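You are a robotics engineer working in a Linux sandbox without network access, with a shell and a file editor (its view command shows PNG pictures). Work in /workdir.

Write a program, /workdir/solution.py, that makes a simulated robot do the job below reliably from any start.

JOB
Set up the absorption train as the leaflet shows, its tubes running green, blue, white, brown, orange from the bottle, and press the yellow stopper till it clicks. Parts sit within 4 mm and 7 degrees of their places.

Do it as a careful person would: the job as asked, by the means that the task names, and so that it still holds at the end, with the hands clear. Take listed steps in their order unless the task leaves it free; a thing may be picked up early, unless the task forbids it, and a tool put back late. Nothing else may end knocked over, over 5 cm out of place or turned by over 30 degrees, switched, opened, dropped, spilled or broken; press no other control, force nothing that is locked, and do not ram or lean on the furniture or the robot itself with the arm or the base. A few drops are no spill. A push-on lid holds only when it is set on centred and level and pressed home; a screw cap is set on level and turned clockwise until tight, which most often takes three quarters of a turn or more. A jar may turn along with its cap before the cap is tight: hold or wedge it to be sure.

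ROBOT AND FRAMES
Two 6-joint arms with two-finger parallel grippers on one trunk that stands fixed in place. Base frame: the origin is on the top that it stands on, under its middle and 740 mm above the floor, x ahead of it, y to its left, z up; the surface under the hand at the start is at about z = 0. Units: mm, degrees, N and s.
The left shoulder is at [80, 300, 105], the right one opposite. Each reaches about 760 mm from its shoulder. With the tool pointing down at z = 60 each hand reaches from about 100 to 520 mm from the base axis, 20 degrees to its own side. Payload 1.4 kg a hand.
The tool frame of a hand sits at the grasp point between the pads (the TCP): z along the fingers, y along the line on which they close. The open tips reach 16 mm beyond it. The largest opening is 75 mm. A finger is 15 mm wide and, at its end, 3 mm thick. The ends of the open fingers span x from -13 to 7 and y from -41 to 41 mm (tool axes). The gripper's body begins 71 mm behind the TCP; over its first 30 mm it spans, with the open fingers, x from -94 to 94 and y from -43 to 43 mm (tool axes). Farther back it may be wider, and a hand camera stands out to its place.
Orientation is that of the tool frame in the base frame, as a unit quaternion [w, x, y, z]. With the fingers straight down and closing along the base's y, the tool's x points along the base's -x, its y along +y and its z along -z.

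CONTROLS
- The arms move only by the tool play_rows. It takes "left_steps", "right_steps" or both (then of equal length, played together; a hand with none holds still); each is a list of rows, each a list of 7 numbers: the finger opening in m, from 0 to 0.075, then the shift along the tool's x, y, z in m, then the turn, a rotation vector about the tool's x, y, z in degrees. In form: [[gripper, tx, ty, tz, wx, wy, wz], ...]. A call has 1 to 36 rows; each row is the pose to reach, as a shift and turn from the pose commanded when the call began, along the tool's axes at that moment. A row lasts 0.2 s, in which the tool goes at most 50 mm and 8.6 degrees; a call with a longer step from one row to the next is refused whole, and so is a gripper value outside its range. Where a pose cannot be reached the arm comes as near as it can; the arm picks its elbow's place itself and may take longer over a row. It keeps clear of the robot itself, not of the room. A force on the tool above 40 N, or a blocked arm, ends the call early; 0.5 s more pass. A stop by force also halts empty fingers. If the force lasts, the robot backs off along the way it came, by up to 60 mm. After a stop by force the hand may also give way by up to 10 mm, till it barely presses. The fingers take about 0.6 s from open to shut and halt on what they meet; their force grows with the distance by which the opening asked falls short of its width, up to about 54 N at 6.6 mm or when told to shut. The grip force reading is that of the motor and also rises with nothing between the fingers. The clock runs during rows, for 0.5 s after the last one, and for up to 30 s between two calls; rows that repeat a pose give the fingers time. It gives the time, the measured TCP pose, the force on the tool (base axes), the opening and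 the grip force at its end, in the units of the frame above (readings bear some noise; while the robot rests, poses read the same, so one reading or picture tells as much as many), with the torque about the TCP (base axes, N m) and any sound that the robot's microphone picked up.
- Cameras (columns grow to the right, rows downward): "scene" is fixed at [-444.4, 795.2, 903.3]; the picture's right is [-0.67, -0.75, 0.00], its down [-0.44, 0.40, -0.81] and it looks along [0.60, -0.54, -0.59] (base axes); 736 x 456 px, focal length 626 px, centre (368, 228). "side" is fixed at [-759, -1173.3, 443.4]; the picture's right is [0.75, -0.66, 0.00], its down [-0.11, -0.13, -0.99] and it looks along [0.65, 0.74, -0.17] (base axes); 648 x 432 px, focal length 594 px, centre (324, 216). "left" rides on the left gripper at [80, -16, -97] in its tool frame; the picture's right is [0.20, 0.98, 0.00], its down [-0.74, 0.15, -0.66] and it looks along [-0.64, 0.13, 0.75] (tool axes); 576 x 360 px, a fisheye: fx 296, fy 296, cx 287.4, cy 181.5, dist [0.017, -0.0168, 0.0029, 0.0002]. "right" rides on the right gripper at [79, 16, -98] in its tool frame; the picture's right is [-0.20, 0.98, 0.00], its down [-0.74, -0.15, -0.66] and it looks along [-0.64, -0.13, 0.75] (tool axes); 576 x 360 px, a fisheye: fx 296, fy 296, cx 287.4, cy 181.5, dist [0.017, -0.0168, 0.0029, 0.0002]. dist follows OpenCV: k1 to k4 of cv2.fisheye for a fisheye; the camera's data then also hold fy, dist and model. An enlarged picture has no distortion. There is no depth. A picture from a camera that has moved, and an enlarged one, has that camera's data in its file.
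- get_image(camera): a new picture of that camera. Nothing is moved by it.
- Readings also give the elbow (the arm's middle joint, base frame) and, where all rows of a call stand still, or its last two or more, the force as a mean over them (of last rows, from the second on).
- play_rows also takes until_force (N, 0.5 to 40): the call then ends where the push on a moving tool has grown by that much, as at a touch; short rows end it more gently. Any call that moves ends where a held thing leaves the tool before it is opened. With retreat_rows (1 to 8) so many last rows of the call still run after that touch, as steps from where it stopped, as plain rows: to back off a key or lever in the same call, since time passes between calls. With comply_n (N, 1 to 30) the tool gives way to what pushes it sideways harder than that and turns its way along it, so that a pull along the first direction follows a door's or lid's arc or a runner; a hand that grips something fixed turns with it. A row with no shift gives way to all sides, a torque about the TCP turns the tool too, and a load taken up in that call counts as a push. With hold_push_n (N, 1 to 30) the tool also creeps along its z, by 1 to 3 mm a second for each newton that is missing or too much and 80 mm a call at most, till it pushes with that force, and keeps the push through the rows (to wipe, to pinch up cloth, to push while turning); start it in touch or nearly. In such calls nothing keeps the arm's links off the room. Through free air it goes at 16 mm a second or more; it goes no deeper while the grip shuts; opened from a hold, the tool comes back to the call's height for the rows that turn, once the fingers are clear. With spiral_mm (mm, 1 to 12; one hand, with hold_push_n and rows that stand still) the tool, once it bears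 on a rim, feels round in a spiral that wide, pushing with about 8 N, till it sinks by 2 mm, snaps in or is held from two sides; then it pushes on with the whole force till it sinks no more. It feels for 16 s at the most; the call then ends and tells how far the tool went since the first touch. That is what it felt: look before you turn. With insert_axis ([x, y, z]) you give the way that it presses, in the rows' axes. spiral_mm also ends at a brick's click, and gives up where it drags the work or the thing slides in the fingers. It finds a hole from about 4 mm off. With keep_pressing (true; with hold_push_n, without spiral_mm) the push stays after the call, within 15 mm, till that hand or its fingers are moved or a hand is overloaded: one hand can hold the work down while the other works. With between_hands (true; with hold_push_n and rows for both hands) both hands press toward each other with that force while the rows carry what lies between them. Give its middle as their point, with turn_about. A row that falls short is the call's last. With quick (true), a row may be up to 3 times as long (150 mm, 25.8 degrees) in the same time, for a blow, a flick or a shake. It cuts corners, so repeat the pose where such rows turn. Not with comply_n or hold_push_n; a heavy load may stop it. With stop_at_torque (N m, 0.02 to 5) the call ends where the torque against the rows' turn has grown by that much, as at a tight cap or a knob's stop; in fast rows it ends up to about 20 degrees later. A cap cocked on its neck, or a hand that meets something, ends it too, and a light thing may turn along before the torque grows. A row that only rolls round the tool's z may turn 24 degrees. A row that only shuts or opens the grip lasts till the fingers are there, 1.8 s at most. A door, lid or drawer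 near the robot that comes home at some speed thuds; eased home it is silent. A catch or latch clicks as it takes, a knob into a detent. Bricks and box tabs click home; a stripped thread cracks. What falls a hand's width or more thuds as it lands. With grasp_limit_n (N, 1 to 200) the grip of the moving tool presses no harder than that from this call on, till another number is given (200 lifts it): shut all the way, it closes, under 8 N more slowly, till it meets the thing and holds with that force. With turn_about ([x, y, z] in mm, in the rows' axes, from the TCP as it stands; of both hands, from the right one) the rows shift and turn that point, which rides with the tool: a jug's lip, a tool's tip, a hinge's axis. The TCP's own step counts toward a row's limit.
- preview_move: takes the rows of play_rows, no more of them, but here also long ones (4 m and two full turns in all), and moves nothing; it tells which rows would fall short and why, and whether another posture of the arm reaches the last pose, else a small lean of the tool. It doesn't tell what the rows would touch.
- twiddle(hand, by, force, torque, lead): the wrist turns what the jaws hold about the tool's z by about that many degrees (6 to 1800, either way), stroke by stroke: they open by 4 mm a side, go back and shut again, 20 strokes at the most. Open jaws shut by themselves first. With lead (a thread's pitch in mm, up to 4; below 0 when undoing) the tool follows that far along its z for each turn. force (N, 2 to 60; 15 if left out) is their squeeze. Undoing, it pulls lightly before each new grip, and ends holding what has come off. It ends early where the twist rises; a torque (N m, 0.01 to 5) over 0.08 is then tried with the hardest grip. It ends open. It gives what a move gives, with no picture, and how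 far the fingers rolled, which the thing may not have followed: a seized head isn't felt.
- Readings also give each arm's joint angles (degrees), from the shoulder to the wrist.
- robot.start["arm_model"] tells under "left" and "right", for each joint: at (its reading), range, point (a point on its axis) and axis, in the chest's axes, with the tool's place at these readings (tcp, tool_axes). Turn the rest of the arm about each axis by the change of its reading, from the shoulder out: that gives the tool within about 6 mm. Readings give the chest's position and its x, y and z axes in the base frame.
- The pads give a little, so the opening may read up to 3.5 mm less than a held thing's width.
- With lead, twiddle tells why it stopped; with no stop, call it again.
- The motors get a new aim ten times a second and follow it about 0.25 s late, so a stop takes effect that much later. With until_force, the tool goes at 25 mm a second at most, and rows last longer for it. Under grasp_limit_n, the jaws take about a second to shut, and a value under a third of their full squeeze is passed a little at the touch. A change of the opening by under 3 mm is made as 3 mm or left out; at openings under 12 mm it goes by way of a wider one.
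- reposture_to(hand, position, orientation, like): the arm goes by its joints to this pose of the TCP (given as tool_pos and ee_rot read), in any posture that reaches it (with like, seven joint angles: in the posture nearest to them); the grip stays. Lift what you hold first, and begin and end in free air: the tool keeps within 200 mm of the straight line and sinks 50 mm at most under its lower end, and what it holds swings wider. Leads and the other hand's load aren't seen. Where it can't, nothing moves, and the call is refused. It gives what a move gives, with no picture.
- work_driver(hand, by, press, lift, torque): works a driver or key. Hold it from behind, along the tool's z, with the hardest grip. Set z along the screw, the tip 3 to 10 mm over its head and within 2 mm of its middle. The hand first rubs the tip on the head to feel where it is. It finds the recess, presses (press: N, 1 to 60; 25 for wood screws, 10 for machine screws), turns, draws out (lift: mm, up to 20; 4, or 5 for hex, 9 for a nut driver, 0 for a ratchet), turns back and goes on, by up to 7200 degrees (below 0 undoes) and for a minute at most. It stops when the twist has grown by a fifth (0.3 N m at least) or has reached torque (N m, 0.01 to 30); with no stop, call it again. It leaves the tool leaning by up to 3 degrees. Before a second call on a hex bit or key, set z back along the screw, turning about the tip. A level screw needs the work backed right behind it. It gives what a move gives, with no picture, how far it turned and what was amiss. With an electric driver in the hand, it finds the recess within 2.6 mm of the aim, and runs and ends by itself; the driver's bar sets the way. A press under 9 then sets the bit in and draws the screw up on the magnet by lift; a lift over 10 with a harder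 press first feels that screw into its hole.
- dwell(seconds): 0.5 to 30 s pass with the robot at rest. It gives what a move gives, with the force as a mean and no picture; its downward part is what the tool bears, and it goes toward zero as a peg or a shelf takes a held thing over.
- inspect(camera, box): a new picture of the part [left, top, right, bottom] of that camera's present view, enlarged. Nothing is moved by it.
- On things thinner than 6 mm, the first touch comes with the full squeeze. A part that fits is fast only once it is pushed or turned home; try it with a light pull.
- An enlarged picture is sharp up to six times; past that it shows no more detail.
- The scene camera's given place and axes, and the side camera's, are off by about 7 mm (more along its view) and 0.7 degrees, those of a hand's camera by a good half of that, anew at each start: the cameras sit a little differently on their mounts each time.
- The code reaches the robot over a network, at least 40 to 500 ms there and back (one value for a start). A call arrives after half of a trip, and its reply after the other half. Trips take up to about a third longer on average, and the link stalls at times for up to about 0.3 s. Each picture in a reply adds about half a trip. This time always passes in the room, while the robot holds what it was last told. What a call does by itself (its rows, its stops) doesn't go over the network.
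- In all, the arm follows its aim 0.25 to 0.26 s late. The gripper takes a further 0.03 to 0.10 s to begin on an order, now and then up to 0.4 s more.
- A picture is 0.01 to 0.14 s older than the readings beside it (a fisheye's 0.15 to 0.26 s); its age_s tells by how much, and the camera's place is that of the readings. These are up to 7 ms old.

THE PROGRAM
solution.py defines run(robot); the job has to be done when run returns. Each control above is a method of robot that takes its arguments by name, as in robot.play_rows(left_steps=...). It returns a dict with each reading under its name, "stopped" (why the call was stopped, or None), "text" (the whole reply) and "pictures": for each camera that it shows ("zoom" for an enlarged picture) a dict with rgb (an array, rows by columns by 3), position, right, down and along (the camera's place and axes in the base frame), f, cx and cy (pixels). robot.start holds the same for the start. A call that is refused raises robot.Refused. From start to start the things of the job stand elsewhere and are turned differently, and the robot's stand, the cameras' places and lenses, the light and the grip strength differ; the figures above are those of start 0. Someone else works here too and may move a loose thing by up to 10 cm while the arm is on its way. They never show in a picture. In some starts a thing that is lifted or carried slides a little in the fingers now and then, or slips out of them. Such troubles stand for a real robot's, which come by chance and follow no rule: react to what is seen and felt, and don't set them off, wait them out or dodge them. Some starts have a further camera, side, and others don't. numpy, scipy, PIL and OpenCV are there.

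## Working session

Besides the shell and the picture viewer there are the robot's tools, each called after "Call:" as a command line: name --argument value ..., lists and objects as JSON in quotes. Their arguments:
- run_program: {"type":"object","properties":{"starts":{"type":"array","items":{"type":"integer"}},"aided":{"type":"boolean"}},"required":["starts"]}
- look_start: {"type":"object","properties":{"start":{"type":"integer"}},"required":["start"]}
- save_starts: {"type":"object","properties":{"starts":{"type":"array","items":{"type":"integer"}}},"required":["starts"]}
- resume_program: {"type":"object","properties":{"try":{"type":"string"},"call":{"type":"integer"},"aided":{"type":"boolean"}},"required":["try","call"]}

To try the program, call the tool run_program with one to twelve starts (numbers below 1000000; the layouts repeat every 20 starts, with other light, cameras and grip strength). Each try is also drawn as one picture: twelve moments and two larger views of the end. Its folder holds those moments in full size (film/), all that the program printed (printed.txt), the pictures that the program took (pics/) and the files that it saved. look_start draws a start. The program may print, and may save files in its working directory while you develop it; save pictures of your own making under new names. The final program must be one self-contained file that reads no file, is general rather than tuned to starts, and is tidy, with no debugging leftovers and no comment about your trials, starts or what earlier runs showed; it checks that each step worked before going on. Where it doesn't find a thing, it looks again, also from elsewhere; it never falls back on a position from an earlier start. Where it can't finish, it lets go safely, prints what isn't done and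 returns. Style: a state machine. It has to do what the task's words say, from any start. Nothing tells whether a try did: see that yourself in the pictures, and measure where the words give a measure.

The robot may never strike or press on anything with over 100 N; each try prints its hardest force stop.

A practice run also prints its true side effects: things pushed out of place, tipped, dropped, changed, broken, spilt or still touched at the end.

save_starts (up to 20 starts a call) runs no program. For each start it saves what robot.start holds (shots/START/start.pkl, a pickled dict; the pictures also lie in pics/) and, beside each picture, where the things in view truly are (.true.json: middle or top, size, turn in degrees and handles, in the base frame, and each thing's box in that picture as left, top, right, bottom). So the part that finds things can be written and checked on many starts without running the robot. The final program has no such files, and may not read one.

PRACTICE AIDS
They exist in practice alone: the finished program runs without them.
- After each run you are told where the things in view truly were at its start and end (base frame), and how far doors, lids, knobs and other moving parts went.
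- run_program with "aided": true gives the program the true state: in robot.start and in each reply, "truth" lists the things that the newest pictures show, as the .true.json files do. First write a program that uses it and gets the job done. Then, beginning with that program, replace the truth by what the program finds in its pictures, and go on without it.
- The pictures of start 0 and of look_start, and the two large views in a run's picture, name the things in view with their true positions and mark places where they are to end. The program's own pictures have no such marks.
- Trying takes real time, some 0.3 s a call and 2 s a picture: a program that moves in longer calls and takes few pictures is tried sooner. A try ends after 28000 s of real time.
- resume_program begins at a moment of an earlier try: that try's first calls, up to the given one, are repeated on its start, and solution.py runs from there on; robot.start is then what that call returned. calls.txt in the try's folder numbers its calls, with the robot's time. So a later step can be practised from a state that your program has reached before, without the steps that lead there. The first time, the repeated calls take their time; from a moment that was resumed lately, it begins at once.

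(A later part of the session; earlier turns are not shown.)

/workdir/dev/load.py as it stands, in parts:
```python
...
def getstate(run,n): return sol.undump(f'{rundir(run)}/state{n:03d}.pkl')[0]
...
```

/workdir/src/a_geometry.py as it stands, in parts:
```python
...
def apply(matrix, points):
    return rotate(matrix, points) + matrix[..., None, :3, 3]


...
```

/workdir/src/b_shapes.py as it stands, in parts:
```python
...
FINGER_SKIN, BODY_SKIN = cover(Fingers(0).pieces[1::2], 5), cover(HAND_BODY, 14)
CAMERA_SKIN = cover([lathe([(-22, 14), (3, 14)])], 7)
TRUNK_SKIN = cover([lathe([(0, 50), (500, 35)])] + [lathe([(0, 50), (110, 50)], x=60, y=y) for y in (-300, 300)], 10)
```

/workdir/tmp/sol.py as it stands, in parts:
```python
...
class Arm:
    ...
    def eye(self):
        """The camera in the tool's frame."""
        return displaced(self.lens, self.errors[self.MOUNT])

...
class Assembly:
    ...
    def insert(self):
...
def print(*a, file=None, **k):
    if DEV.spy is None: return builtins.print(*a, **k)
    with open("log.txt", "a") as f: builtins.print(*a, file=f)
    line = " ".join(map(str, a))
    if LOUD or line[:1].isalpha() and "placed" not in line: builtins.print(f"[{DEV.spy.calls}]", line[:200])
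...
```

```bash
cd /workdir; cat src/h_task.py; cat dev/tail.py dev/build.py
```

```text
# ----------------------------------------------------------------- the task

ORDER = ["green", "blue", "white", "brown", "orange"]
FILLINGS = np.array([(68, 102, 76), (62, 72, 108), (165, 165, 155), (82, 67, 56), (138, 88, 54)])
IN_SLOT, IN_CUP = [0.5, 0.5, 0.7, 1, 1, 1], [0.4, 0.4, 0.3, 1.2, 1.2, 0.6]
SQUEEZE = 50


def hues(colours):
    """The colours free of the camera's cast, with little weight on their brightness."""
    logs = np.log(np.array(colours) + 5)
    logs -= logs.mean(0)
    return logs - 0.7 * logs.mean(1, keepdims=True)


class Seat:
    """Where a part goes: a place in a holder, or one or two sockets given as (vessel, point)."""

    def __init__(self, holder, local, depth, sockets=()):
        self.holder, self.local, self.depth, self.sockets = holder, local, depth, sockets

    def place(self):
        place = self.holder.place() @ self.local
        if len(self.sockets) == 2:
            first, second = [apply(vessel.place(), np.array([point]))[0] for vessel, point in self.sockets]
            along = unit(second - first)
            across = unit(np.cross(place[:3, 2], along))
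            return pose(np.c_[along, across, np.cross(along, across)], (first + second) / 2)
        return place

    def rims(self):
        """Points just over the mouth or mouths."""
        spots = [vessel.place() @ shift(*point) for vessel, point in self.sockets] or [self.place()]
        return np.vstack([apply(spot, circle(9, self.depth + 1)) for spot in spots])

    def marks(self):
        """The things to look at in order to know the place, the largest first."""
        return list(dict.fromkeys(self.holder.lineage()[::-1] + [vessel for vessel, _ in self.sockets]))


class Step:
    def __init__(self, part, seat, lift, pressing=False):
        self.part, self.seat, self.lift, self.pressing = part, seat, lift, pressing
        self.arm = self.grip = self.grasp = self.flip = None
        self.tries = 0

    def target(self):
        return self.seat.place() @ self.flip


class State(enum.Enum):
    SURVEY, APPROACH, GRASP, LIFT, CARRY, INSERT, PRESS, RELEASE, CHECK, NEXT, RETRY, GIVE_UP, DONE = range(13)


class Assembly:
    """The state machine.  Each state is the method of that name, which gives the next state."""

    def __init__(self, robot):
        self.hands = Hands(robot)
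        self.world, self.left, self.right = self.hands.world, self.hands.left, self.hands.right
        self.steps, self.state, self.arm = [], State.SURVEY, self.left

    def run(self):
        while self.state is not State.DONE:
            try:
                self.state = getattr(self, self.state.name.lower())()
            except Trouble as trouble:
                print(f"{self.state.name.lower()}: {trouble}")
                self.state = State.RETRY if self.steps else State.GIVE_UP

    @property
    def step(self):
        return self.steps[0]

    # Finding things

    def add(self, name, shape, parent, local, sigmas, pivot=0.0):
        return self.world.put(Thing(name, shape, parent, local), parent, local, sigmas, pivot)

    def view_of(self, arm, thing, eyes, reach=0.0):
        """A picture of the thing and its surroundings, from another side than the eyes so far."""
        points = apply(thing.place(), thing.shape.skin[RANDOM.integers(len(thing.shape.skin), size=60)])
        points[:, :2] += RANDOM.uniform(-reach, reach, (60, 2))
        for tool in viewpoints(arm, points, Space(self.world), eyes)[:3]:
            with contextlib.suppress(Trouble):
                self.hands.travel(arm, tool)
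                break
        eyes.append((arm.place() @ arm.eye())[:3, 3])
        shot = self.hands.picture(arm)
        self.hands.sight_fingers(arm, shot)
        return shot

    def seek(self, arm, thing, reach, turned):
        """Search for a thing round the place where it is thought to be, till two views agree on it."""
        parent, local, eyes = thing.parent, thing.local, []
        for grown in (1, 1, 1.3, 1.5, 1.5):
            self.world.put(thing, parent, local, np.array([reach, reach, 0, 0, 0, turned]) * grown)
            if (self.world.locate(arm, self.view_of(arm, thing, eyes, reach * grown), thing, anywhere=True)
                    and self.world.locate(arm, self.view_of(arm, thing, eyes), thing)):
                return
        self.world.put(thing, parent, local, [reach, reach, 0, 0, 0, turned])
        raise Trouble(f"the {thing.name} wasn't found")

    def name_tubes(self, tubes):
        """Tell the tubes by the colours of their fillings."""
        colours, eyes = {tube: [] for tube in tubes}, []
        filling = np.array([(0, y, z) for y in (-NECK, NECK) for z in range(58, 88, 2)])
        for _ in range(5):
            shot = self.view_of(self.left, self.stand, eyes)
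            seen = [thing for thing in [self.stand] + tubes if self.world.locate(self.left, shot, thing)]
            for tube in set(tubes) & set(seen):
                points = apply(self.world.view(self.left, tube), filling)
                colour = shot.colour(points[self.world.unhidden(points, self.world.screens(self.left, tube))])
                colours[tube] += [] if colour is None else [colour]
            if all(colours.values()):
                found, known = hues([np.mean(colours[tube], axis=0) for tube in tubes]), hues(FILLINGS)
                order = min(itertools.permutations(range(5)), key=lambda order: norm(found[list(order)] - known))
                print([np.mean(colours[tube], axis=0) for tube in tubes], order, norm(found[list(order)] - known))
                for colour, index in zip(ORDER, order):
                    tubes[index].name = colour + " tube"
                return [tubes[index] for index in order]
        raise Trouble("the tubes' colours couldn't be told")

    def park(self, arm):
        side = np.sign(arm.chain.foot[1])
        self.hands.travel(arm, shift(*arm.chain.foot) @ turn(z=35 * side) @ shift(270, 0, 250) @ pointing(0, 40))

    # States

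    def survey(self):
        left, right = self.left, self.right
        for arm in (left, right):
            outward = heading(arm.read[:3, 3] - arm.chain.foot)
            goal = shift(*arm.read[:2, 3], 205) @ pointing(outward, 28)
            self.hands.play(arm, between(arm.command, goal, 25, 7))
        across = turn(z=-90)
        self.stand = self.add("tube stand", STAND, None, shift(330, 400) @ across, np.zeros(6))
        tubes = [self.add("tube", TUBE, self.stand, slot, IN_SLOT, 40) for slot in STAND_SLOTS]
        self.seek(left, self.stand, 65, 6)
        bottle = self.add("bottle", BOTTLE, self.stand, shift(0, -115, TRAY_FLOOR), np.zeros(6))
        self.seek(left, bottle, 30, 10)
        tubes = self.name_tubes(tubes)
        self.rack = self.add("rack", RACK, None, shift(270, self.stand.place()[1, 3] - 330) @ across, np.zeros(6))
        self.seek(left, self.rack, 55, 6)
        self.park(left)
        self.tray = self.add("tray", TRAY, None, self.rack.place() @ shift(325, 35), np.zeros(6))
        bridges = [self.add("bridge", BRIDGE, self.tray, shift(*cup, 5), IN_CUP, PLUG) for cup in BRIDGE_CUPS]
        guard, funnel, stopper = [
            self.add(name, shape, self.tray, shift(*cup, 5), IN_CUP[:5] + [0], PLUG) for name, shape, cup in
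            (("guard tube", GUARD, GUARD_CUP), ("funnel", FUNNEL, FUNNEL_CUP), ("stopper", STOPPER, STOPPER_CUP))]
        self.seek(right, self.tray, 45, 8)
        eyes = []
        if not any([self.world.locate(right, self.view_of(right, self.rack, eyes), self.rack) for _ in range(2)]):
            self.seek(right, self.rack, 45, 8)
        self.world.unknown_below = 0.0
        self.park(right)

        vessels, neck = [bottle] + tubes, HEIGHT - PLUG
        for index, vessel in enumerate(vessels):
            seat = Seat(self.rack, shift((index - 2.5) * PITCH, 0, RACK_FLOOR), RACK_TOP - RACK_FLOOR)
            self.steps.append(Step(vessel, seat, 20 if vessel is bottle else STAND_TOP + 10))
        for bridge, index in zip(bridges, (1, 3, 0, 2, 4)):
            y = NECK if index % 2 else -NECK
            sockets = [(vessel, (0, y, neck)) for vessel in vessels[index:index + 2]]
            seat = Seat(self.rack, shift((index - 2) * PITCH, y, RACK_FLOOR + neck), PLUG, sockets)
            self.steps.append(Step(bridge, seat, HOVER))
        for part, holder, local in ((guard, tubes[-1], shift(0, NECK, neck)), (funnel, bottle, shift(0, NECK, neck)),
                                    (stopper, funnel, shift(z=104 - PLUG))):
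            self.steps.append(Step(part, Seat(holder, local, PLUG), HOVER))
        self.steps.append(Step(stopper, self.steps[-1].seat, 0, pressing=True))
        return State.APPROACH

    def approach(self):
        """Choose a grasp, go over it and find the part anew."""
        step, part = self.step, self.step.part
        choice = choose_grasp(self.world, part, step.lift, step.seat, self.arm, step.pressing)
        if choice is None:
            raise Trouble(f"no grasp found for the {part.name}")
        step.arm, step.grip, step.grasp, step.flip = choice.arm, choice.grip, choice.tool, choice.flip
        if step.arm is not self.arm:
            self.park(self.arm)
        self.arm = arm = step.arm
        arm.opening = step.grip.opening
        self.hands.travel(arm, shift(z=HOVER) @ part.place() @ step.grasp)
        if part not in self.hands.look(arm, part.lineage()[::-1], apply(part.place(), part.shape.skin))[1]:
            raise Trouble(f"the {part.name} isn't where it was")
        return State.GRASP

    def grasp(self):
        step, arm, part = self.step, self.step.arm, self.step.part
        self.hands.settle(arm, shift(z=HOVER) @ part.place() @ step.grasp, within=3)
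        self.hands.glide(arm, part.place() @ step.grasp)
        shot, _ = self.hands.look(arm, [part], apply(part.place(), part.shape.skin))
        self.hands.sight_fingers(arm, shot)
        self.hands.settle(arm, part.place() @ step.grasp, within=1.6)
        held = inv(arm.place()) @ part.place()
        self.hands.set_opening(arm, 0, grasp_limit_n=SQUEEZE)
        if not -4.5 < arm.width - step.grip.width < 2.5:
            raise Trouble(f"the fingers didn't close on the {part.name}")
        self.world.put(part, arm, held, [1.2, 1.2, 1.2, 2, 2, 2], step.grip.point[2])
        return State.PRESS if step.pressing else State.LIFT

    def lift(self):
        step, arm, part = self.step, self.step.arm, self.step.part
        self.hands.glide(arm, shift(z=step.lift) @ arm.place())
        if not self.hands.look(arm, [part], apply(part.place(), part.shape.skin))[1]:
            raise Trouble(f"the {part.name} isn't in the hand")
        return State.CARRY

    def over_seat(self, height):
        """The tool's pose that holds the part this high over its seat."""
        return shift(z=height) @ self.step.target() @ inv(self.step.part.local)

    def look_at_seat(self):
        step, arm, part = self.step, self.step.arm, self.step.part
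        mouth = apply(step.target(), part.shape.skin[part.shape.skin[:, 2] < step.seat.depth]) + (0, 0, -10)
        focus = None if step.seat.depth > PLUG else np.vstack([mouth, apply(part.place(), part.shape.skin)])
        self.world.loosen(part, [0.3, 0.3, 0.3, 0.5, 0.5, 0.5], step.grip.point[2])
        return self.hands.look(arm, step.seat.marks() + [part], focus)[1]

    def carry(self):
        step, arm = self.step, self.step.arm
        goal = self.over_seat(step.seat.depth + ENTRY)
        if step.seat.depth > PLUG:
            goal = shift(*-45 * unit(goal[:2, 2])) @ goal
        self.hands.travel(arm, goal)
        seen = self.look_at_seat()
        if step.part not in seen or len(seen) < 2:
            raise Trouble(f"the {step.part.name} and its place aren't both seen")
        return State.INSERT

    def tipped(self, height, inset, lean, twist=0.0):
        """The tool's pose that holds the bottle with one corner low and set in from its pocket's corner."""
        side = (-1) ** self.step.tries
        corner = np.array([20.0 * side, -31.0, 0.0])
        tipped = shift(*corner - inset * np.sign(corner)) @ turn(lean, side * lean, twist) @ shift(*-corner)
        return shift(z=height) @ self.step.target() @ tipped @ inv(self.step.part.local)

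    def height(self):
        """How high the held part is over its seat."""
        return (inv(self.step.target()) @ self.step.part.place())[2, 3]

    def tip_in(self):
        """The bottle's pocket is tight: put a corner in, slide it to the walls, and right the bottle along them."""
        arm, tip, top, tipped = self.arm, self.step.part.local, self.step.seat.depth, self.tipped
        self.hands.settle(arm, tipped(top + 4, 2.8, 5), tip)
        self.look_at_seat()
        self.hands.settle(arm, tipped(top + 4, 2.8, 5), tip)
        self.hands.guide(arm, [tipped(top - 6, 2.8, 5), tipped(top - 7, -4, 5), tipped(top - 16, -4, 4)], 2)
        print(self.height())
        if self.height() > top - 4:
            self.hands.guide(arm, [tipped(top - 9, -4, 4, 3), tipped(top - 9, -4, 3, -3), tipped(top - 16, -3, 2)], 1)
            print("wiggled", self.height())
        if self.height() < top - 4:
            self.hands.guide(arm, [tipped(RACK_LEDGE - 4, -2, 3)], 4)
            print(self.height())
            self.hands.guide(arm, [tipped(RACK_LEDGE - 10, -2, -0.5), tipped(RACK_LEDGE - 16, 0, 0)], 1)
            print(self.height())
        return self.height() < RACK_LEDGE - 6

    def lower_in(self):
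        arm, top = self.arm, self.step.seat.depth
        self.hands.settle(arm, self.over_seat(top + 3), self.step.part.local)
        self.hands.guide(arm, [self.over_seat(max(top - 22, 0))], 4)
        print(self.height())
        return self.height() < top - 7

    def insert(self):
        step, arm, part = self.step, self.step.arm, self.step.part
        self.hands.glide(arm, self.over_seat(step.seat.depth + 12))
        self.look_at_seat()
        if not (self.tip_in() if part.shape is BOTTLE else self.lower_in()):
            raise Trouble(f"the {part.name} doesn't go in")
        self.hands.guide(arm, [self.over_seat(height) for height in (15, -8) if height < self.height()])
        print(self.height())
        self.look_at_seat()
        print(self.height())
        if self.height() > 3.5:
            raise Trouble(f"the {part.name} doesn't go home")
        return State.RELEASE

    def retry(self):
        """Take up the step again after trouble."""
        step, arm, part = self.step, self.step.arm, self.step.part
        step.tries += 1
        if step.tries > 4:
            return State.GIVE_UP
        if part.parent is arm and arm.width > step.grip.width - 4.5:
            clear = step.seat.depth + ENTRY - self.height()
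            if clear > 0 and norm(difference(step.target(), part.place())[:2]) < 20:
                self.hands.glide(arm, shift(z=clear) @ arm.place())
            self.world.loosen(part, [3, 1, 3, 4, 4, 4], step.grip.point[2])
            return State.CARRY
        return State.GIVE_UP

    def press(self):
        if not self.hands.press(self.step.arm):
            raise Trouble("the stopper didn't click")
        return State.RELEASE

    def release(self):
        step, arm, part = self.step, self.step.arm, self.step.part
        self.hands.guide(arm, [shift(z=-2) @ arm.place()])
        local = inv(step.seat.holder.place()) @ step.target()
        self.hands.set_opening(arm, step.grip.opening)
        arm.lead = np.zeros(6)
        self.world.put(part, step.seat.holder, local, [1, 1, 1.5, 1.5, 1.5, 1.5], step.seat.depth)
        self.hands.glide(arm, shift(z=HOVER) @ arm.place())
        return State.CHECK

    def check(self):
        step, arm, part = self.step, self.step.arm, self.step.part
        if part not in self.hands.look(arm, step.seat.marks() + [part], apply(part.place(), part.shape.skin))[1]:
            raise Trouble(f"the {part.name} isn't on its seat")
        print(f"{part.name} placed", difference(step.target(), part.place()).round(1))
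        return State.NEXT

    def next(self):
        self.steps.pop(0)
        if not self.steps:
            self.park(self.arm)
        return State.APPROACH if self.steps else State.DONE

    def give_up(self):
        print("Not done:", ", ".join(step.part.name for step in self.steps))
        return State.DONE


def run(robot):
    Assembly(robot).run()
# ---- development hooks
import pickle, time, os, io, traceback
np.set_printoptions(precision=1, suppress=True, linewidth=200)
SHARED = {n: v for n, v in list(globals().items()) if isinstance(v, Shape)}
SHARED.update({f"grip{n}{i}": g for n, s in list(SHARED.items()) for i, g in enumerate(GRIPS.get(s, []))})
class _P(pickle.Pickler):
    def persistent_id(s, o):
        if isinstance(o, Spy): return "robot"
        if isinstance(o, (Shape, Grip)):
            for n, v in SHARED.items():
                if v is o: return n
        if isinstance(o, State): return "state:" + o.name
        if isinstance(o, type) and globals().get(o.__name__) is o: return "class:" + o.__name__
    def reducer_override(s, o):
        if isinstance(o, Shot): return (Shot, (o.picture,))
        return NotImplemented
class _U(pickle.Unpickler):
    robot = None
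    def persistent_load(s, n):
        if n == "robot": return s.robot
        if n.startswith("state:"): return State[n[6:]]
        if n.startswith("class:"): return globals()[n[6:]]
        return SHARED[n]
def dump(o, name):
    with open(name, "wb") as f: _P(f).dump(o)
def undump(name, robot=None):
    u = _U(open(name, "rb")); u.robot = robot; return u.load()
class Spy:
    def __init__(s, robot): s.robot, s.start, s.Refused, s.calls, s.truth, s.time = robot, robot.start, robot.Refused, 0, {}, 0
    def __getattr__(s, n):
        f = getattr(s.robot, n)
        def call(**k):
            s.calls += 1
            r = f(**k); s.last = r; s.time = r.get("time", s.time)
            if r.get("truth"): s.truth = r["truth"]
            return r
        return call
DEV = type("D", (), dict(n=0, fits=[], moves=[], shot=None, spy=None, verbose=1, a=None))
_shot = Shot.__init__
def shot_init(s, p): _shot(s, p); s.picture = p
Shot.__init__ = shot_init
def draw(world, arm, shot, fits):
    im = shot.rgb.copy()
    for t, share, anywhere in fits:
        v = world.view(arm, t); E = world.edges(shot, t, v, world.screens(arm, t) if t in world.things else [], anywhere)
        if len(E) == 0: continue
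        u, n = shot.project(v, E); d, c = shot.edges_near(u, n, E[:, 6:], 2)
        for p, ok in zip(u, (c * np.exp(-d * d)).max(1)):
            cv2.circle(im, (int(p[0] * 16), int(p[1] * 16)), 10, (0, 255, 255) if ok > 0.4 else (255, 0, 255) if share else (255, 0, 0), -1, cv2.LINE_AA, 4)
    return np.ascontiguousarray(im[::-1, ::-1])
_pic = Hands.picture
def picture(s, arm, focus=None):
    shot = _pic(s, arm, focus); DEV.n = DEV.spy.calls; DEV.fits = []
    dump((DEV.a, arm, shot), f"look{DEV.n:03d}.pkl"); return shot
Hands.picture = picture
_loc = World.locate
def locate(s, arm, shot, thing, anywhere=False, **k):
    before = s.view(arm, thing); t = time.time(); r = _loc(s, arm, shot, thing, anywhere, **k)
    if DEV.spy is None: return r
    DEV.fits.append((thing, r, anywhere)); d = log(inv(before) @ s.view(arm, thing))
    print(f"    [{DEV.n}] {arm.name[0]} {thing.name} {r:.2f} d={d}" + (f" {time.time()-t:.0f}s" if time.time() - t > 1 else ""))
    im = draw(s, arm, shot, DEV.fits)
    cv2.putText(im, f"{DEV.n} " + " ".join(f"{t.name[:6]}:{r:.2f}" for t, r, _ in DEV.fits), (3, 14), 0, 0.45, (255, 255, 0), 1, cv2.LINE_AA)
    cv2.imwrite(f"o{DEV.n:03d}.jpg", im[..., ::-1], [1, 92]); return r
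World.locate = locate
_play = Hands.play
def play(s, arm, commands, **k):
    goal = commands[-1]; start = arm.read; r = _play(s, arm, commands, **k); last = DEV.spy.last
    DEV.moves.append((DEV.spy.calls, arm.name, goal, arm.read, arm.force, r))
    extra = {a: b for a, b in last.items() if not any(w in a for w in ("left", "right", "chest", "pictures", "text", "time", "truth", "so far")) and b}
    if extra: builtins.print(f"[{DEV.spy.calls}]", DEV.a.state.name, str(extra)[:150])
    if DEV.verbose or not r or extra:
        print(f"  ({DEV.spy.calls}) {arm.name[0]} n={len(commands)} at {arm.place()[:3, 3]} lag {difference(goal, arm.read)} F {arm.force} w {arm.width} g {last[arm.name + '_gripper_force']}", k or "", "" if r else "SHORT " + str([a for a in last if "reach" in a]), extra or "")
    return r
Hands.play = play
def wrap(name):
    f = getattr(Assembly, name)
    def g(s):
        if DEV.spy is None: return f(s)
        dump((s, DEV.spy.calls), f"state{DEV.spy.calls:03d}.pkl")
        print(f"== {name} {s.step.part.name if s.steps else ''} call {DEV.spy.calls} t={DEV.spy.time}")
        if STOP_AT and s.steps and STOP_AT(s, name): return State.DONE
        r = f(s)
        if name == "approach" and s.step.grip is not None:
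            z = (s.step.part.place() @ s.step.grasp)[:3, 2]; print(f"   grasp az {heading(z):.0f} tilt {angle(z, np.array([0, 0, -1])):.0f} point {s.step.grip.point}")
        return r
    setattr(Assembly, name, g)
for st in State:
    if st is not State.DONE: wrap(st.name.lower())
RESUME, STOP_AT, AFTER = None, None, None
import builtins
def print(*a, file=None, **k):
    if DEV.spy is None: return builtins.print(*a, **k)
    with open("log.txt", "a") as f: builtins.print(*a, file=f)
    line = " ".join(map(str, a))
    if LOUD or line[:1].isalpha() and "placed" not in line: builtins.print(f"[{DEV.spy.calls}]", line[:200])
LOUD = False
def run(robot):
    DEV.spy = spy = Spy(robot)
    try:
        if RESUME:
            a, spy.calls = undump(RESUME, spy)
        else:
            a = Assembly(spy)
        DEV.a = a
        if "experiment" in globals(): experiment(a)
        else: a.run()
        if AFTER: AFTER(a)
    except Exception: builtins.print(traceback.format_exc()[-700:])
    pickle.dump(DEV.moves, open("moves.pkl", "wb"))
    print("real", time.process_time())
import sys,glob
def source(): return ''.join(open(f).read() for f in sorted(glob.glob('/workdir/src/*.py')))
if __name__=='__main__':
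    s=source()
    for extra in sys.argv[1:]: s+='\n\n'+(open(f'/workdir/dev/{extra}.py').read() if extra.isidentifier() else extra+'\n')
    open('/workdir/solution.py','w').write(s)
```

```bash
cd /workdir; cat dev/exp.py dev/load.py dev/dry.py dev/m.py dev/sub.py dev/lay.py; ls runs | tail -30
```

```text
RESUME='/workdir/runs/022_start8/state028.pkl'
def experiment(a):
    H=a.hands; arm=a.left; data=[]
    while len(data)<420:
        k=len(data)
        if k<270: r,ph=RANDOM.uniform(90,230),RANDOM.uniform(-60,60); p=np.r_[60+r*np.cos(np.radians(ph)),300+r*np.sin(np.radians(ph)),RANDOM.uniform(30,220)]
        else: p=RANDOM.uniform((130,-150,100),(260,150,280))
        out=heading(p-arm.chain.foot)
        P=shift(*p)@pointing(out+RANDOM.normal()*40,RANDOM.uniform(0,60))
        q,room=arm.chain.solve(P[None])
        if room[0]<2: continue
        mid=displaced(P,np.r_[60*unit(p-arm.chain.foot)[:2],0,0,0,0])
        steps=log(inv(arm.command)@np.array([mid,P]))/(1000,1000,1000,1,1,1)
        r=H.robot.preview_move(left_steps=np.c_[np.full(2,0.04),steps].tolist())
        data.append((P,q[0],r['text']))
    pickle.dump(data,open('pv.pkl','wb'))
    import collections,re
    builtins.print(collections.Counter(re.sub(r'[-\d.]+','#',d[2])[:130] for d in data).most_common(8))
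import sys,types,pickle,json,time,glob,os
sys.path.insert(0,'/workdir/dev')
from build import source
open('/workdir/tmp/sol.py','w').write(source()+'\n\n'+open('/workdir/dev/tail.py').read())
sys.path.insert(0,'/workdir/tmp')
import sol
from sol import *
from PIL import Image
np.set_printoptions(precision=2,suppress=True,linewidth=200)
def overlay(world,arm,shot,things,scale=1,anywhere=False):
    im=cv2.resize(shot.rgb,None,fx=scale,fy=scale,interpolation=cv2.INTER_CUBIC)
    for t in things:
        v=world.view(arm,t); E=world.edges(shot,t,v,world.screens(arm,t) if t in world.things else [],anywhere)
        if len(E)==0: continue
        u,n=shot.project(v,E); d,c=shot.edges_near(u,n,E[:,6:],2)
        for p,ok in zip(u,(c*np.exp(-d*d)).max(1)):
            p=(p+.5)*scale-.5; cv2.circle(im,(int(p[0]*16),int(p[1]*16)),10,(0,255,255) if ok>0.4 else (255,0,255),-1,cv2.LINE_AA,4)
    return np.ascontiguousarray(im[::-1,::-1])
def sheet(ims,cols,out='/workdir/tmp/a.png'):
    w=max(i.shape[1] for i in ims); h=max(i.shape[0] for i in ims)
    W=np.zeros((h*((len(ims)+cols-1)//cols),w*cols,3),np.uint8)
    for k,i in enumerate(ims): W[(k//cols)*h:(k//cols)*h+i.shape[0],(k%cols)*w:(k%cols)*w+i.shape[1]]=i
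    Image.fromarray(W).save(out)

def rundir(r): r=str(r); return glob.glob('/workdir/runs/%03d_start%s'%(int(r.split('.')[0]),r.split('.')[1] if '.' in r else '*'))[0]
def getlook(run,n): return sol.undump(f'{rundir(run)}/look{n:03d}.pkl')
def getstate(run,n): return sol.undump(f'{rundir(run)}/state{n:03d}.pkl')[0]
def named(a,name): return [t for t in a.world.things if t.name.startswith(name)]
def fitshape(cases,make,p,steps,rounds=3,doubt=np.diag([2,2,2,1.5,1.5,1.5])**2):
    """cases: (world,arm,shot,thing); coordinate descent on shape parameters"""
    views=[w.view(a,t) for w,a,sh,t in cases]; scr=[w.screens(a,t) for w,a,sh,t in cases]
    def merit(p,keep=False):
        S=make(**p); tot=[]
        for k,(w,a,sh,t) in enumerate(cases):
            t.shape=S; at=lambda v:w.edges(sh,t,v,scr[k])
            st,_,share,n=sh.polish(lambda s:views[k]@exp(s),doubt,np.zeros(6),at); tot.append(share)
            if keep: views[k]=views[k]@exp(st)
        return np.mean(tot)
    best=merit(p,True); steps=dict(steps)
    for r in range(rounds):
        for k,s in steps.items():
            c=[(merit({**p,k:p[k]+s*m}),m) for m in(-3,-2,-1,1,2,3)]
            v,m=max(c)
            if v>best: p[k]=round(p[k]+s*m,2); best=merit(p,True)
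        steps={k:s*.6 for k,s in steps.items()}; print(round(best,3),p)
    S=make(**p); ims=[]
    for k,(w,a,sh,t) in enumerate(cases):
        t.shape=S; t.local=t.local@inv(w.view(a,t))@views[k]; ims.append(overlay(w,a,sh,[t]))
    return ims
import sys; sys.path.insert(0,'/workdir/dev')
from load import *
from lay import layouts
LAY=layouts()
class FakeRobot:
    Refused=Exception
    def __init__(s,i): s.start=pickle.load(open(f'/workdir/shots/{i}/start.pkl','rb'))
def make(i):
    """an Assembly whose survey is taken from the truth, without moving"""
    a=Assembly(Spy(FakeRobot(i))); L=LAY[i]
    P=lambda v,z=0: shift(v[0],v[1],z)@turn(z=v[2])
    def seek(arm,t,*_):
        if t.shape is RACK: t.local=P(L['absorption rack'])
        if t.shape is TRAY: t.local=P(L['bridge tray'])
        if t.shape is STAND: t.local=P(L['orange'])
    a.seek=seek; a.view_of=lambda *k: None; a.world.locate=lambda *k: True; a.park=lambda arm: None; a.hands.play=lambda *k,**kw: True
    def nt(tubes):
        for n,t in zip(['white','green','orange','brown','blue'][::-1],tubes): t.name=n+' tube'
        return [named(a,c)[0] for c in ORDER]
    a.name_tubes=nt
    import io,contextlib
    with contextlib.redirect_stdout(io.StringIO()): sol.dump=lambda *k:None; a.survey()
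    return a
def desc(part,g,seat):
    if g is None: return 'NONE'
    z=(part.place()@g.tool)[:3,2]; z2=(seat@g.flip@g.tool)[:3,2]
    return f"{g.arm.name[0]}{heading(z):4.0f}>{heading(z2):3.0f} t{angle(z,np.array([0,0,-1])):2.0f} c{g.cost:2.0f}"
if __name__=='__main__':
  for i in map(int,sys.argv[1:]) if len(sys.argv)>1 else range(20):
    a=make(i); out=[]
    for st in a.steps:
        if st.part.shape in (FUNNEL,STOPPER,BOTTLE) or st.part.name in('green tube','orange tube'):
            g=choose_grasp(a.world,st.part,st.lift,st.seat,a.arm,st.pressing); a.arm=g.arm if g else a.arm
            out.append(st.part.name[:1]+':'+desc(st.part,g,st.seat.place()))
        a.world.put(st.part,st.seat.holder,st.seat.local,np.ones(6))
    print(f'{i:2d}',' | '.join(out),flush=True)
import sys,glob,cv2,numpy as np
# usage: m.py run cols scale n n n ...   (overlays; p123 = raw picture; f3 = film)
R=lambda r:glob.glob('/workdir/runs/%03d_start%s'%(int(r.split('.')[0]),r.split('.')[1] if '.' in r else '*'))[0]; run=R(sys.argv[1]); cols=int(sys.argv[2]); sc=float(sys.argv[3]); ims=[]
for n in sys.argv[4:]:
    if ':' in n: run=R(n.split(':')[0]); n=n.split(':')[1]
    if n[0]=='f': im=cv2.imread(sorted(glob.glob(run+'/film/*.*g'))[int(n[1:])])
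    else: im=cv2.imread(f'{run}/o{int(n):03d}.jpg')
    ims.append(cv2.resize(im,None,fx=sc,fy=sc,interpolation=cv2.INTER_AREA if sc<1 else cv2.INTER_CUBIC))
w=max(i.shape[1] for i in ims); rows=[]
for k in range(0,len(ims),cols):
    r=ims[k:k+cols]; W=np.zeros((max(i.shape[0] for i in r),w*cols,3),np.uint8)
    for j,i in enumerate(r): W[:i.shape[0],j*w:j*w+i.shape[1]]=i
    rows.append(W)
cv2.imwrite('/workdir/tmp/a.png',np.vstack(rows))
def sub(f,a,b):
    import glob
    f=glob.glob(f'/workdir/src/{f}*')[0] if '/' not in f else f
    s=open(f).read(); assert s.count(a)==1,(f,a,s.count(a)); open(f,'w').write(s.replace(a,b))
import json,glob,numpy as np
def layouts():
    out=[]
    for i in range(20):
        L={'bridges':[]}
        for f in sorted(glob.glob(f'/workdir/shots/{i}/pics/000_*.true.json'))[::-1]:
          for t in json.load(open(f))['things']:
            v=np.array(t['centre'][:2]+[t['yaw']])
            if t['name']=='glass bridge':
                if not any(np.allclose(v,b) for b in L['bridges']): L['bridges'].append(v)
            else: L[t['name'].replace(' absorption tube','')]=v
        if 'bridge tray' not in L:
            v=L['funnel stopper']; y=L['bridges'][0][2]; c,s=np.cos(np.radians(y)),np.sin(np.radians(y))
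            L['bridge tray']=np.array([v[0]-c*58+s*35,v[1]-s*58-c*35,y])
        out.append(L)
    return out
008_start0
009_start0
010_start0
011_start0
012_start0
013_start0
014_start0
015_start0
016_start0
017_start0
018_start0
019_start0
020_start0
021_start1
021_start2
021_start3
021_start4
021_start5
021_start6
021_start7
021_start8
022_start1
022_start2
022_start6
022_start7
022_start8
023_start1
024_start1
025_start8
026_start8
```

View /workdir/start0/pics/000_scene.png

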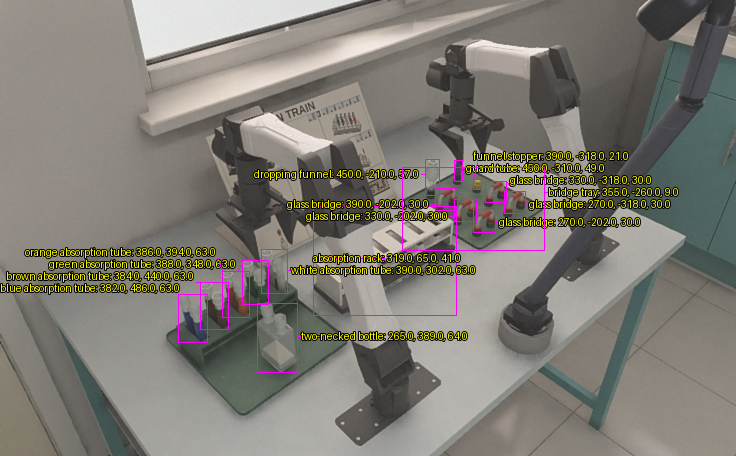

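```bash
cd /workdir; cat > tmp/pv.py <<'E'
import sys; sys.path.insert(0,'/workdir/dev')
from load import *
import collections,re
D=pickle.load(open('runs/026_start8/pv.pkl','rb'))
a=getstate('22.8',28); arm=a.left
print(collections.Counter(re.sub(r'[-\d.]+','#',d[2])[:260] for d in D).most_common(8))
arm.errors[:]=0
fin=FINGER_SKIN+(0,20,0); parts=dict(fin=np.vstack([fin,fin*(1,-1,1)]),body=BODY_SKIN,cam=apply(arm.eye(),CAMERA_SKIN))
rows=[]
for P,q,t in D:
    body='body' in t; row2='row 2' in t or "2:" in t
    tree=cKDTree(TRUNK_SKIN)
    c={k:tree.query(apply(P,v))[0].min() for k,v in parts.items()}
    cam=(P@arm.eye())[:3,3]
    rows.append((body,c,P,q,t,cam))
for r in rows:
    if r[0]: print({k:round(v) for k,v in r[1].items()},r[2][:3,3].round(),r[5].round(),r[3].round(),r[4][:0])
print('free:',sorted(round(min(r[1].values())) for r in rows if 'every row' in r[4])[:60])
for r in rows:
    if not r[0] and 'every row' not in r[4]: print(r[3].round(),r[4][:200])
print(arm.chain.limits)
E
python3 tmp/pv.py
```

```text
[('every row is in reach', 353), ("left hand would fall short: row # (row #: the arm would meet the robot's body; short by # mm and # degrees; no clear posture reaches the last pose from here; it does with the tool turned by [#, #, #] degrees about the base axes)", 25), ("left hand would fall short: row #, # (row #: the arm would meet the robot's body; short by # mm and # degrees; no clear posture reaches the last pose from here; it does with the tool turned by [#, #, #] degrees about the base axes)", 18), ('left hand would fall short: row # (row #: joint # at its end (# is at the shoulder); short by # mm and # degrees; another posture of the arm reaches the last pose)', 9), ("left hand would fall short: row #, # (row #: the arm would meet the robot's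 body; short by # mm and # degrees; no clear posture reaches the last pose from here)", 6), ('left hand would fall short: row #, # (row #: joint # at its end (# is at the shoulder); short by # mm and # degrees; another posture of the arm reaches the last pose)', 5), ("left hand would fall short: row # (row #: the arm would meet the robot's body; short by # mm and # degrees; no clear posture reaches the last pose from here)", 3), ("left hand would fall short: row # (row #: the arm can't take that pose from this posture; short by # mm and # degrees; another posture of the arm reaches the last pose)", 1)]
{'fin': 77, 'body': 2, 'cam': 3} [219. 217.  38.] [ 97. 253.  44.] [ 32. -67. 166.  33.  97.   6.] 
{'fin': 61, 'body': 40, 'cam': 2} [178. 213.  47.] [107. 292. 118.] [ 35. -36. 146.  53.  84. -20.] 
{'fin': 18, 'body': 10, 'cam': 39} [145. 390.  73.] [ 23. 396. 109.] [-75. -41. 144.  74.  55. -85.] 
{'fin': 20, 'body': 70, 'cam': 97} [135. 360. 109.] [ 62. 396. 207.] [-18. -36. 133.  83.  90. -55.] 
{'fin': 12, 'body': 1, 'cam': 2} [169. 341.  67.] [ 46. 334. 101.] [-44. -61. 151.  65.  64. -42.] 
{'fin': 76, 'body': 49, 'cam': 2} [174. 180. 107.] [ 77. 261. 123.] [ 46. -61. 147.  50.  90.  -0.] 
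{'fin': 75, 'body': 49, 'cam': 1} [166. 417.  46.] [ 89. 341. 113.] [-49. -35. 146.  49.  86. -12.] 
{'fin': 9, 'body': 2, 'cam': 7} [178. 303.  35.] [ 51. 318.  32.] [-63. -74. 163.  74.  39. -68.] 
{'fin': 62, 'body': 20, 'cam': 3} [197. 223.  44.] [ 78. 251.  81.] [ 34. -54. 156.  44.  98.  12.] 
{'fin': 16, 'body': 4, 'cam': 26} [123. 398.  50.] [149. 288. 110.] [-47. -48. 149.  62. 107.  45.] 
{'fin': 39, 'body': 14, 'cam': 31} [197. 224.  60.] [ 71. 206.  62.] [ 65. -56. 157.  53. 135.  55.] 
{'fin': 60, 'body': 3, 'cam': 4} [194. 199.  43.] [ 72. 236.  48.] [ 54. -69. 164.  40. 113.  21.] 
{'fin': 46, 'body': 44, 'cam': 21} [118. 206. 112.] [ 50. 309. 145.] [ 51. -66. 142.  68.  82. -10.] 
{'fin': 53, 'body': 70, 'cam': 71} [150. 234. 112.] [ 71. 293. 193.] [ 37. -38. 132.  75.  88.  -9.] 
{'fin': 108, 'body': 77, 'cam': 8} [203. 439.  90.] [120. 349. 125.] [-46. -42. 143.  43.  87.  -5.] 
{'fin': 36, 'body': 67, 'cam': 60} [150. 276. 120.] [ 46. 313. 184.] [ 12. -52. 134.  77.  84. -15.] 
{'fin': 72, 'body': 68, 'cam': 48} [145. 406. 120.] [ 71. 315. 171.] [-54. -48. 135.  66.  85. -10.] 
{'fin': 48, 'body': 23, 'cam': 1} [141. 422.  44.] [ 51. 347.  93.] [-65. -47. 152.  50.  75. -30.] 
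{'fin': 33, 'body': 10, 'cam': 1} [167. 266.  32.] [ 76. 312. 109.] [ 18. -41. 151.  56.  86. -17.] 
{'fin': 117, 'body': 74, 'cam': 14} [271. 334. 111.] [148. 301. 116.] [-10. -53. 148.  35.  88.  -1.] 
{'fin': 76, 'body': 5, 'cam': 2} [208. 198.  55.] [ 96. 257.  48.] [ 34. -75. 166.  35.  90.  -0.] 
{'fin': 28, 'body': 8, 'cam': 2} [157. 362.  33.] [ 60. 348. 115.] [-30. -37. 149.  58.  84. -30.] 
{'fin': 64, 'body': 38, 'cam': 2} [181. 411.  64.] [ 78. 344. 100.] [-52. -50. 151.  47.  75. -22.] 
{'fin': 54, 'body': 39, 'cam': 9} [209. 321.  97.] [ 88. 346. 132.] [-25. -50. 143.  60.  66. -38.] 
{'fin': 2, 'body': 2, 'cam': 2} [149. 269.  30.] [ 54. 348.  63.] [-19. -66. 159.  71.  57. -61.] 
{'fin': 83, 'body': 38, 'cam': 1} [155. 145.  61.] [ 93. 253.  85.] [ 52. -53. 155.  39.  80. -11.] 
{'fin': 4, 'body': 2, 'cam': 3} [145. 354.  53.] [ 32. 348. 112.] [-44. -53. 150.  67.  72. -47.] 
{'fin': 47, 'body': 22, 'cam': 5} [209. 356. 100.] [121. 265.  87.] [ 17. -69. 154.  54. 135.  39.] 
{'fin': 26, 'body': 19, 'cam': 53} [167. 375.  82.] [ 49. 416. 106.] [-70. -35. 141.  79.  49. -98.] 
{'fin': 100, 'body': 74, 'cam': 18} [184. 415.  45.] [122. 342. 129.] [-43. -21. 139.  52.  90.  -2.] 
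{'fin': 54, 'body': 31, 'cam': 1} [138. 200.  38.] [ 84. 280. 120.] [ 53. -33. 147.  55.  88. -12.] 
{'fin': 98, 'body': 74, 'cam': 15} [223. 384. 137.] [108. 330. 140.] [-38. -59. 143.  47.  75. -13.] 
{'fin': 9, 'body': 35, 'cam': 85} [126. 235.  79.] [197. 316. 147.] [  36.  -40.  140.   85.   71. -104.] 
{'fin': 67, 'body': 42, 'cam': 3} [153. 152.  61.] [128. 272.  94.] [ 44. -45. 150.  46.  66. -36.] 
{'fin': 43, 'body': 51, 'cam': 46} [160. 257. 101.] [ 65. 309. 169.] [ 21. -47. 137.  71.  85. -14.] 
{'fin': 44, 'body': 43, 'cam': 38} [133. 214.  88.] [ 42. 264. 161.] [ 50. -43. 139.  68.  94.  12.] 
{'fin': 32, 'body': 48, 'cam': 30} [155. 316. 111.] [ 36. 296. 153.] [-18. -63. 140.  73.  82. -13.] 
{'fin': 18, 'body': 14, 'cam': 19} [137. 247.  56.] [ 75. 318. 141.] [ 38. -41. 146.  67.  87. -20.] 
{'fin': 54, 'body': 36, 'cam': 9} [167. 347.  31.] [ 91. 319. 129.] [-20. -23. 144.  58.  90. -11.] 
{'fin': 25, 'body': 17, 'cam': 46} [194. 324.  50.] [ 98. 403.  77.] [-42. -37. 149.  67.  51. -88.] 
{'fin': 29, 'body': 31, 'cam': 35} [121. 217.  72.] [ 90. 307. 158.] [ 58. -39. 141.  69.  87. -23.] 
{'fin': 50, 'body': 47, 'cam': 50} [164. 272.  75.] [ 81. 281. 172.] [ 16. -29. 137.  70.  90.  -2.] 
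{'fin': 65, 'body': 24, 'cam': 6} [198. 214.  63.] [ 89. 277.  87.] [ 28. -60. 155.  45.  84.  -7.] 
{'fin': 9, 'body': 2, 'cam': 3} [157. 310.  35.] [ 56. 255.  88.] [  2. -63. 156.  62. 100.  21.] 
{'fin': 75, 'body': 59, 'cam': 14} [176. 185. 117.] [104. 288. 138.] [ 30. -55. 142.  55.  69. -25.] 
{'fin': 79, 'body': 66, 'cam': 19} [156. 406. 153.] [ 70. 312. 145.] [-72. -72. 141.  60.  65. -19.] 
{'fin': 42, 'body': 28, 'cam': 14} [174. 341.  70.] [ 70. 310. 137.] [-21. -46. 144.  62.  86. -12.] 
{'fin': 53, 'body': 50, 'cam': 47} [164. 368.  88.] [ 73. 334. 170.] [-31. -35. 136.  68.  86. -20.] 
{'fin': 38, 'body': 28, 'cam': 2} [141. 387. 117.] [ 59. 290. 111.] [-87. -80. 147.  69.  55. -30.] 
{'fin': 35, 'body': 22, 'cam': 16} [136. 219.  63.] [ 43. 262. 139.] [ 47. -43. 145.  64.  93.  13.] 
{'fin': 3, 'body': 1, 'cam': 4} [178. 332.  53.] [ 53. 359.  46.] [ -79.  -44.  156.   80.   36. -105.] 
{'fin': 18, 'body': 2, 'cam': 3} [171. 355.  65.] [ 77. 270.  60.] [ 18. -84. 158.  66. 130.  38.] 
free: [1, 1, 1, 2, 2, 2, 3, 3, 3, 6, 12, 13, 14, 14, 15, 17, 18, 20, 21, 21, 22, 22, 22, 23, 23, 25, 26, 27, 27, 27, 27, 28, 28, 28, 28, 28, 29, 29, 29, 29, 29, 30, 30, 31, 31, 32, 32, 33, 33, 34, 34, 34, 34, 34, 35, 38, 38, 39, 39, 40]
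[71. 33. 45. 77. 86. -9.] left hand would fall short: row 1 (row 1: joint 4 at its end (1 is at the shoulder); short by 31.0 mm and 5.0 degrees; another posture of the arm reaches the last pose)
[ 63.  12.  93.  75.  83. -85.] left hand would fall short: row 1, 2 (row 1: joint 4 at its end (1 is at the shoulder); short by 360.0 mm and 126.0 degrees; another posture of the arm reaches the last pose)
[ 74.  26.  59.  85.  86. -21.] left hand would fall short: row 1, 2 (row 1: joint 4 at its end (1 is at the shoulder); short by 31.0 mm and 7.0 degrees; another posture of the arm reaches the last pose)
[ 63.  35.  63.  68.  68. -56.] left hand would fall short: row 1 (row 1: joint 4 at its end (1 is at the shoulder); short by 4.0 mm and 1.0 degrees; another posture of the arm reaches the last pose)
[ 75.  21.  54.  69. 105.  19.] left hand would fall short: row 1 (row 1: joint 4 at its end (1 is at the shoulder); short by 7.0 mm and 1.0 degrees; another posture of the arm reaches the last pose)
[ 76.  42.  44.  83.  78. -46.] left hand would fall short: row 1, 2 (row 1: joint 4 at its end (1 is at the shoulder); short by 38.0 mm and 8.0 degrees; another posture of the arm reaches the last pose)
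[ 73.  33.  38.  85. 102.  25.] left hand would fall short: row 1, 2 (row 1: joint 4 at its end (1 is at the shoulder); short by 50.0 mm and 6.0 degrees; another posture of the arm reaches the last pose)
[ 76.  24.  55.  73.  68. -35.] left hand would fall short: row 1 (row 1: joint 4 at its end (1 is at the shoulder); short by 6.0 mm and 1.0 degrees; another posture of the arm reaches the last pose)
[68. 35. 51. 66. 96. 11.] left hand would fall short: row 1 (row 1: the arm can't take that pose from this posture; short by 28.0 mm and 4.0 degrees; another posture of the arm reaches the last pose)
[ 71.  22.  61.  80.  84. -20.] left hand would fall short: row 1 (row 1: joint 4 at its end (1 is at the shoulder); short by 8.0 mm and 2.0 degrees; another posture of the arm reaches the last pose)
[ 69.  20.  70.  82.  88. -15.] left hand would fall short: row 1 (row 1: joint 4 at its end (1 is at the shoulder); short by 10.0 mm and 2.0 degrees; another posture of the arm reaches the last pose)
[66. 35. 38. 83. 92.  5.] left hand would fall short: row 1, 2 (row 1: joint 4 at its end (1 is at the shoulder); short by 45.0 mm and 7.0 degrees; another posture of the arm reaches the last pose)
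[78. 35. 53. 77. 89. -5.] left hand would fall short: row 1 (row 1: joint 4 at its end (1 is at the shoulder); short by 24.0 mm and 4.0 degrees; another posture of the arm reaches the last pose)
[76. 33. 60. 67. 92.  7.] left hand would fall short: row 1 (row 1: joint 4 at its end (1 is at the shoulder); short by 8.0 mm and 1.0 degrees; another posture of the arm reaches the last pose)
[72. 37. 54. 74. 91.  5.] left hand would fall short: row 1 (row 1: joint 4 at its end (1 is at the shoulder); short by 24.0 mm and 4.0 degrees; another posture of the arm reaches the last pose)
[[-148.  173.]
 [ -88.  118.]
 [  12.  175.]
 [ -88.   88.]
 [   2.  178.]
 [-118.  118.]]
```

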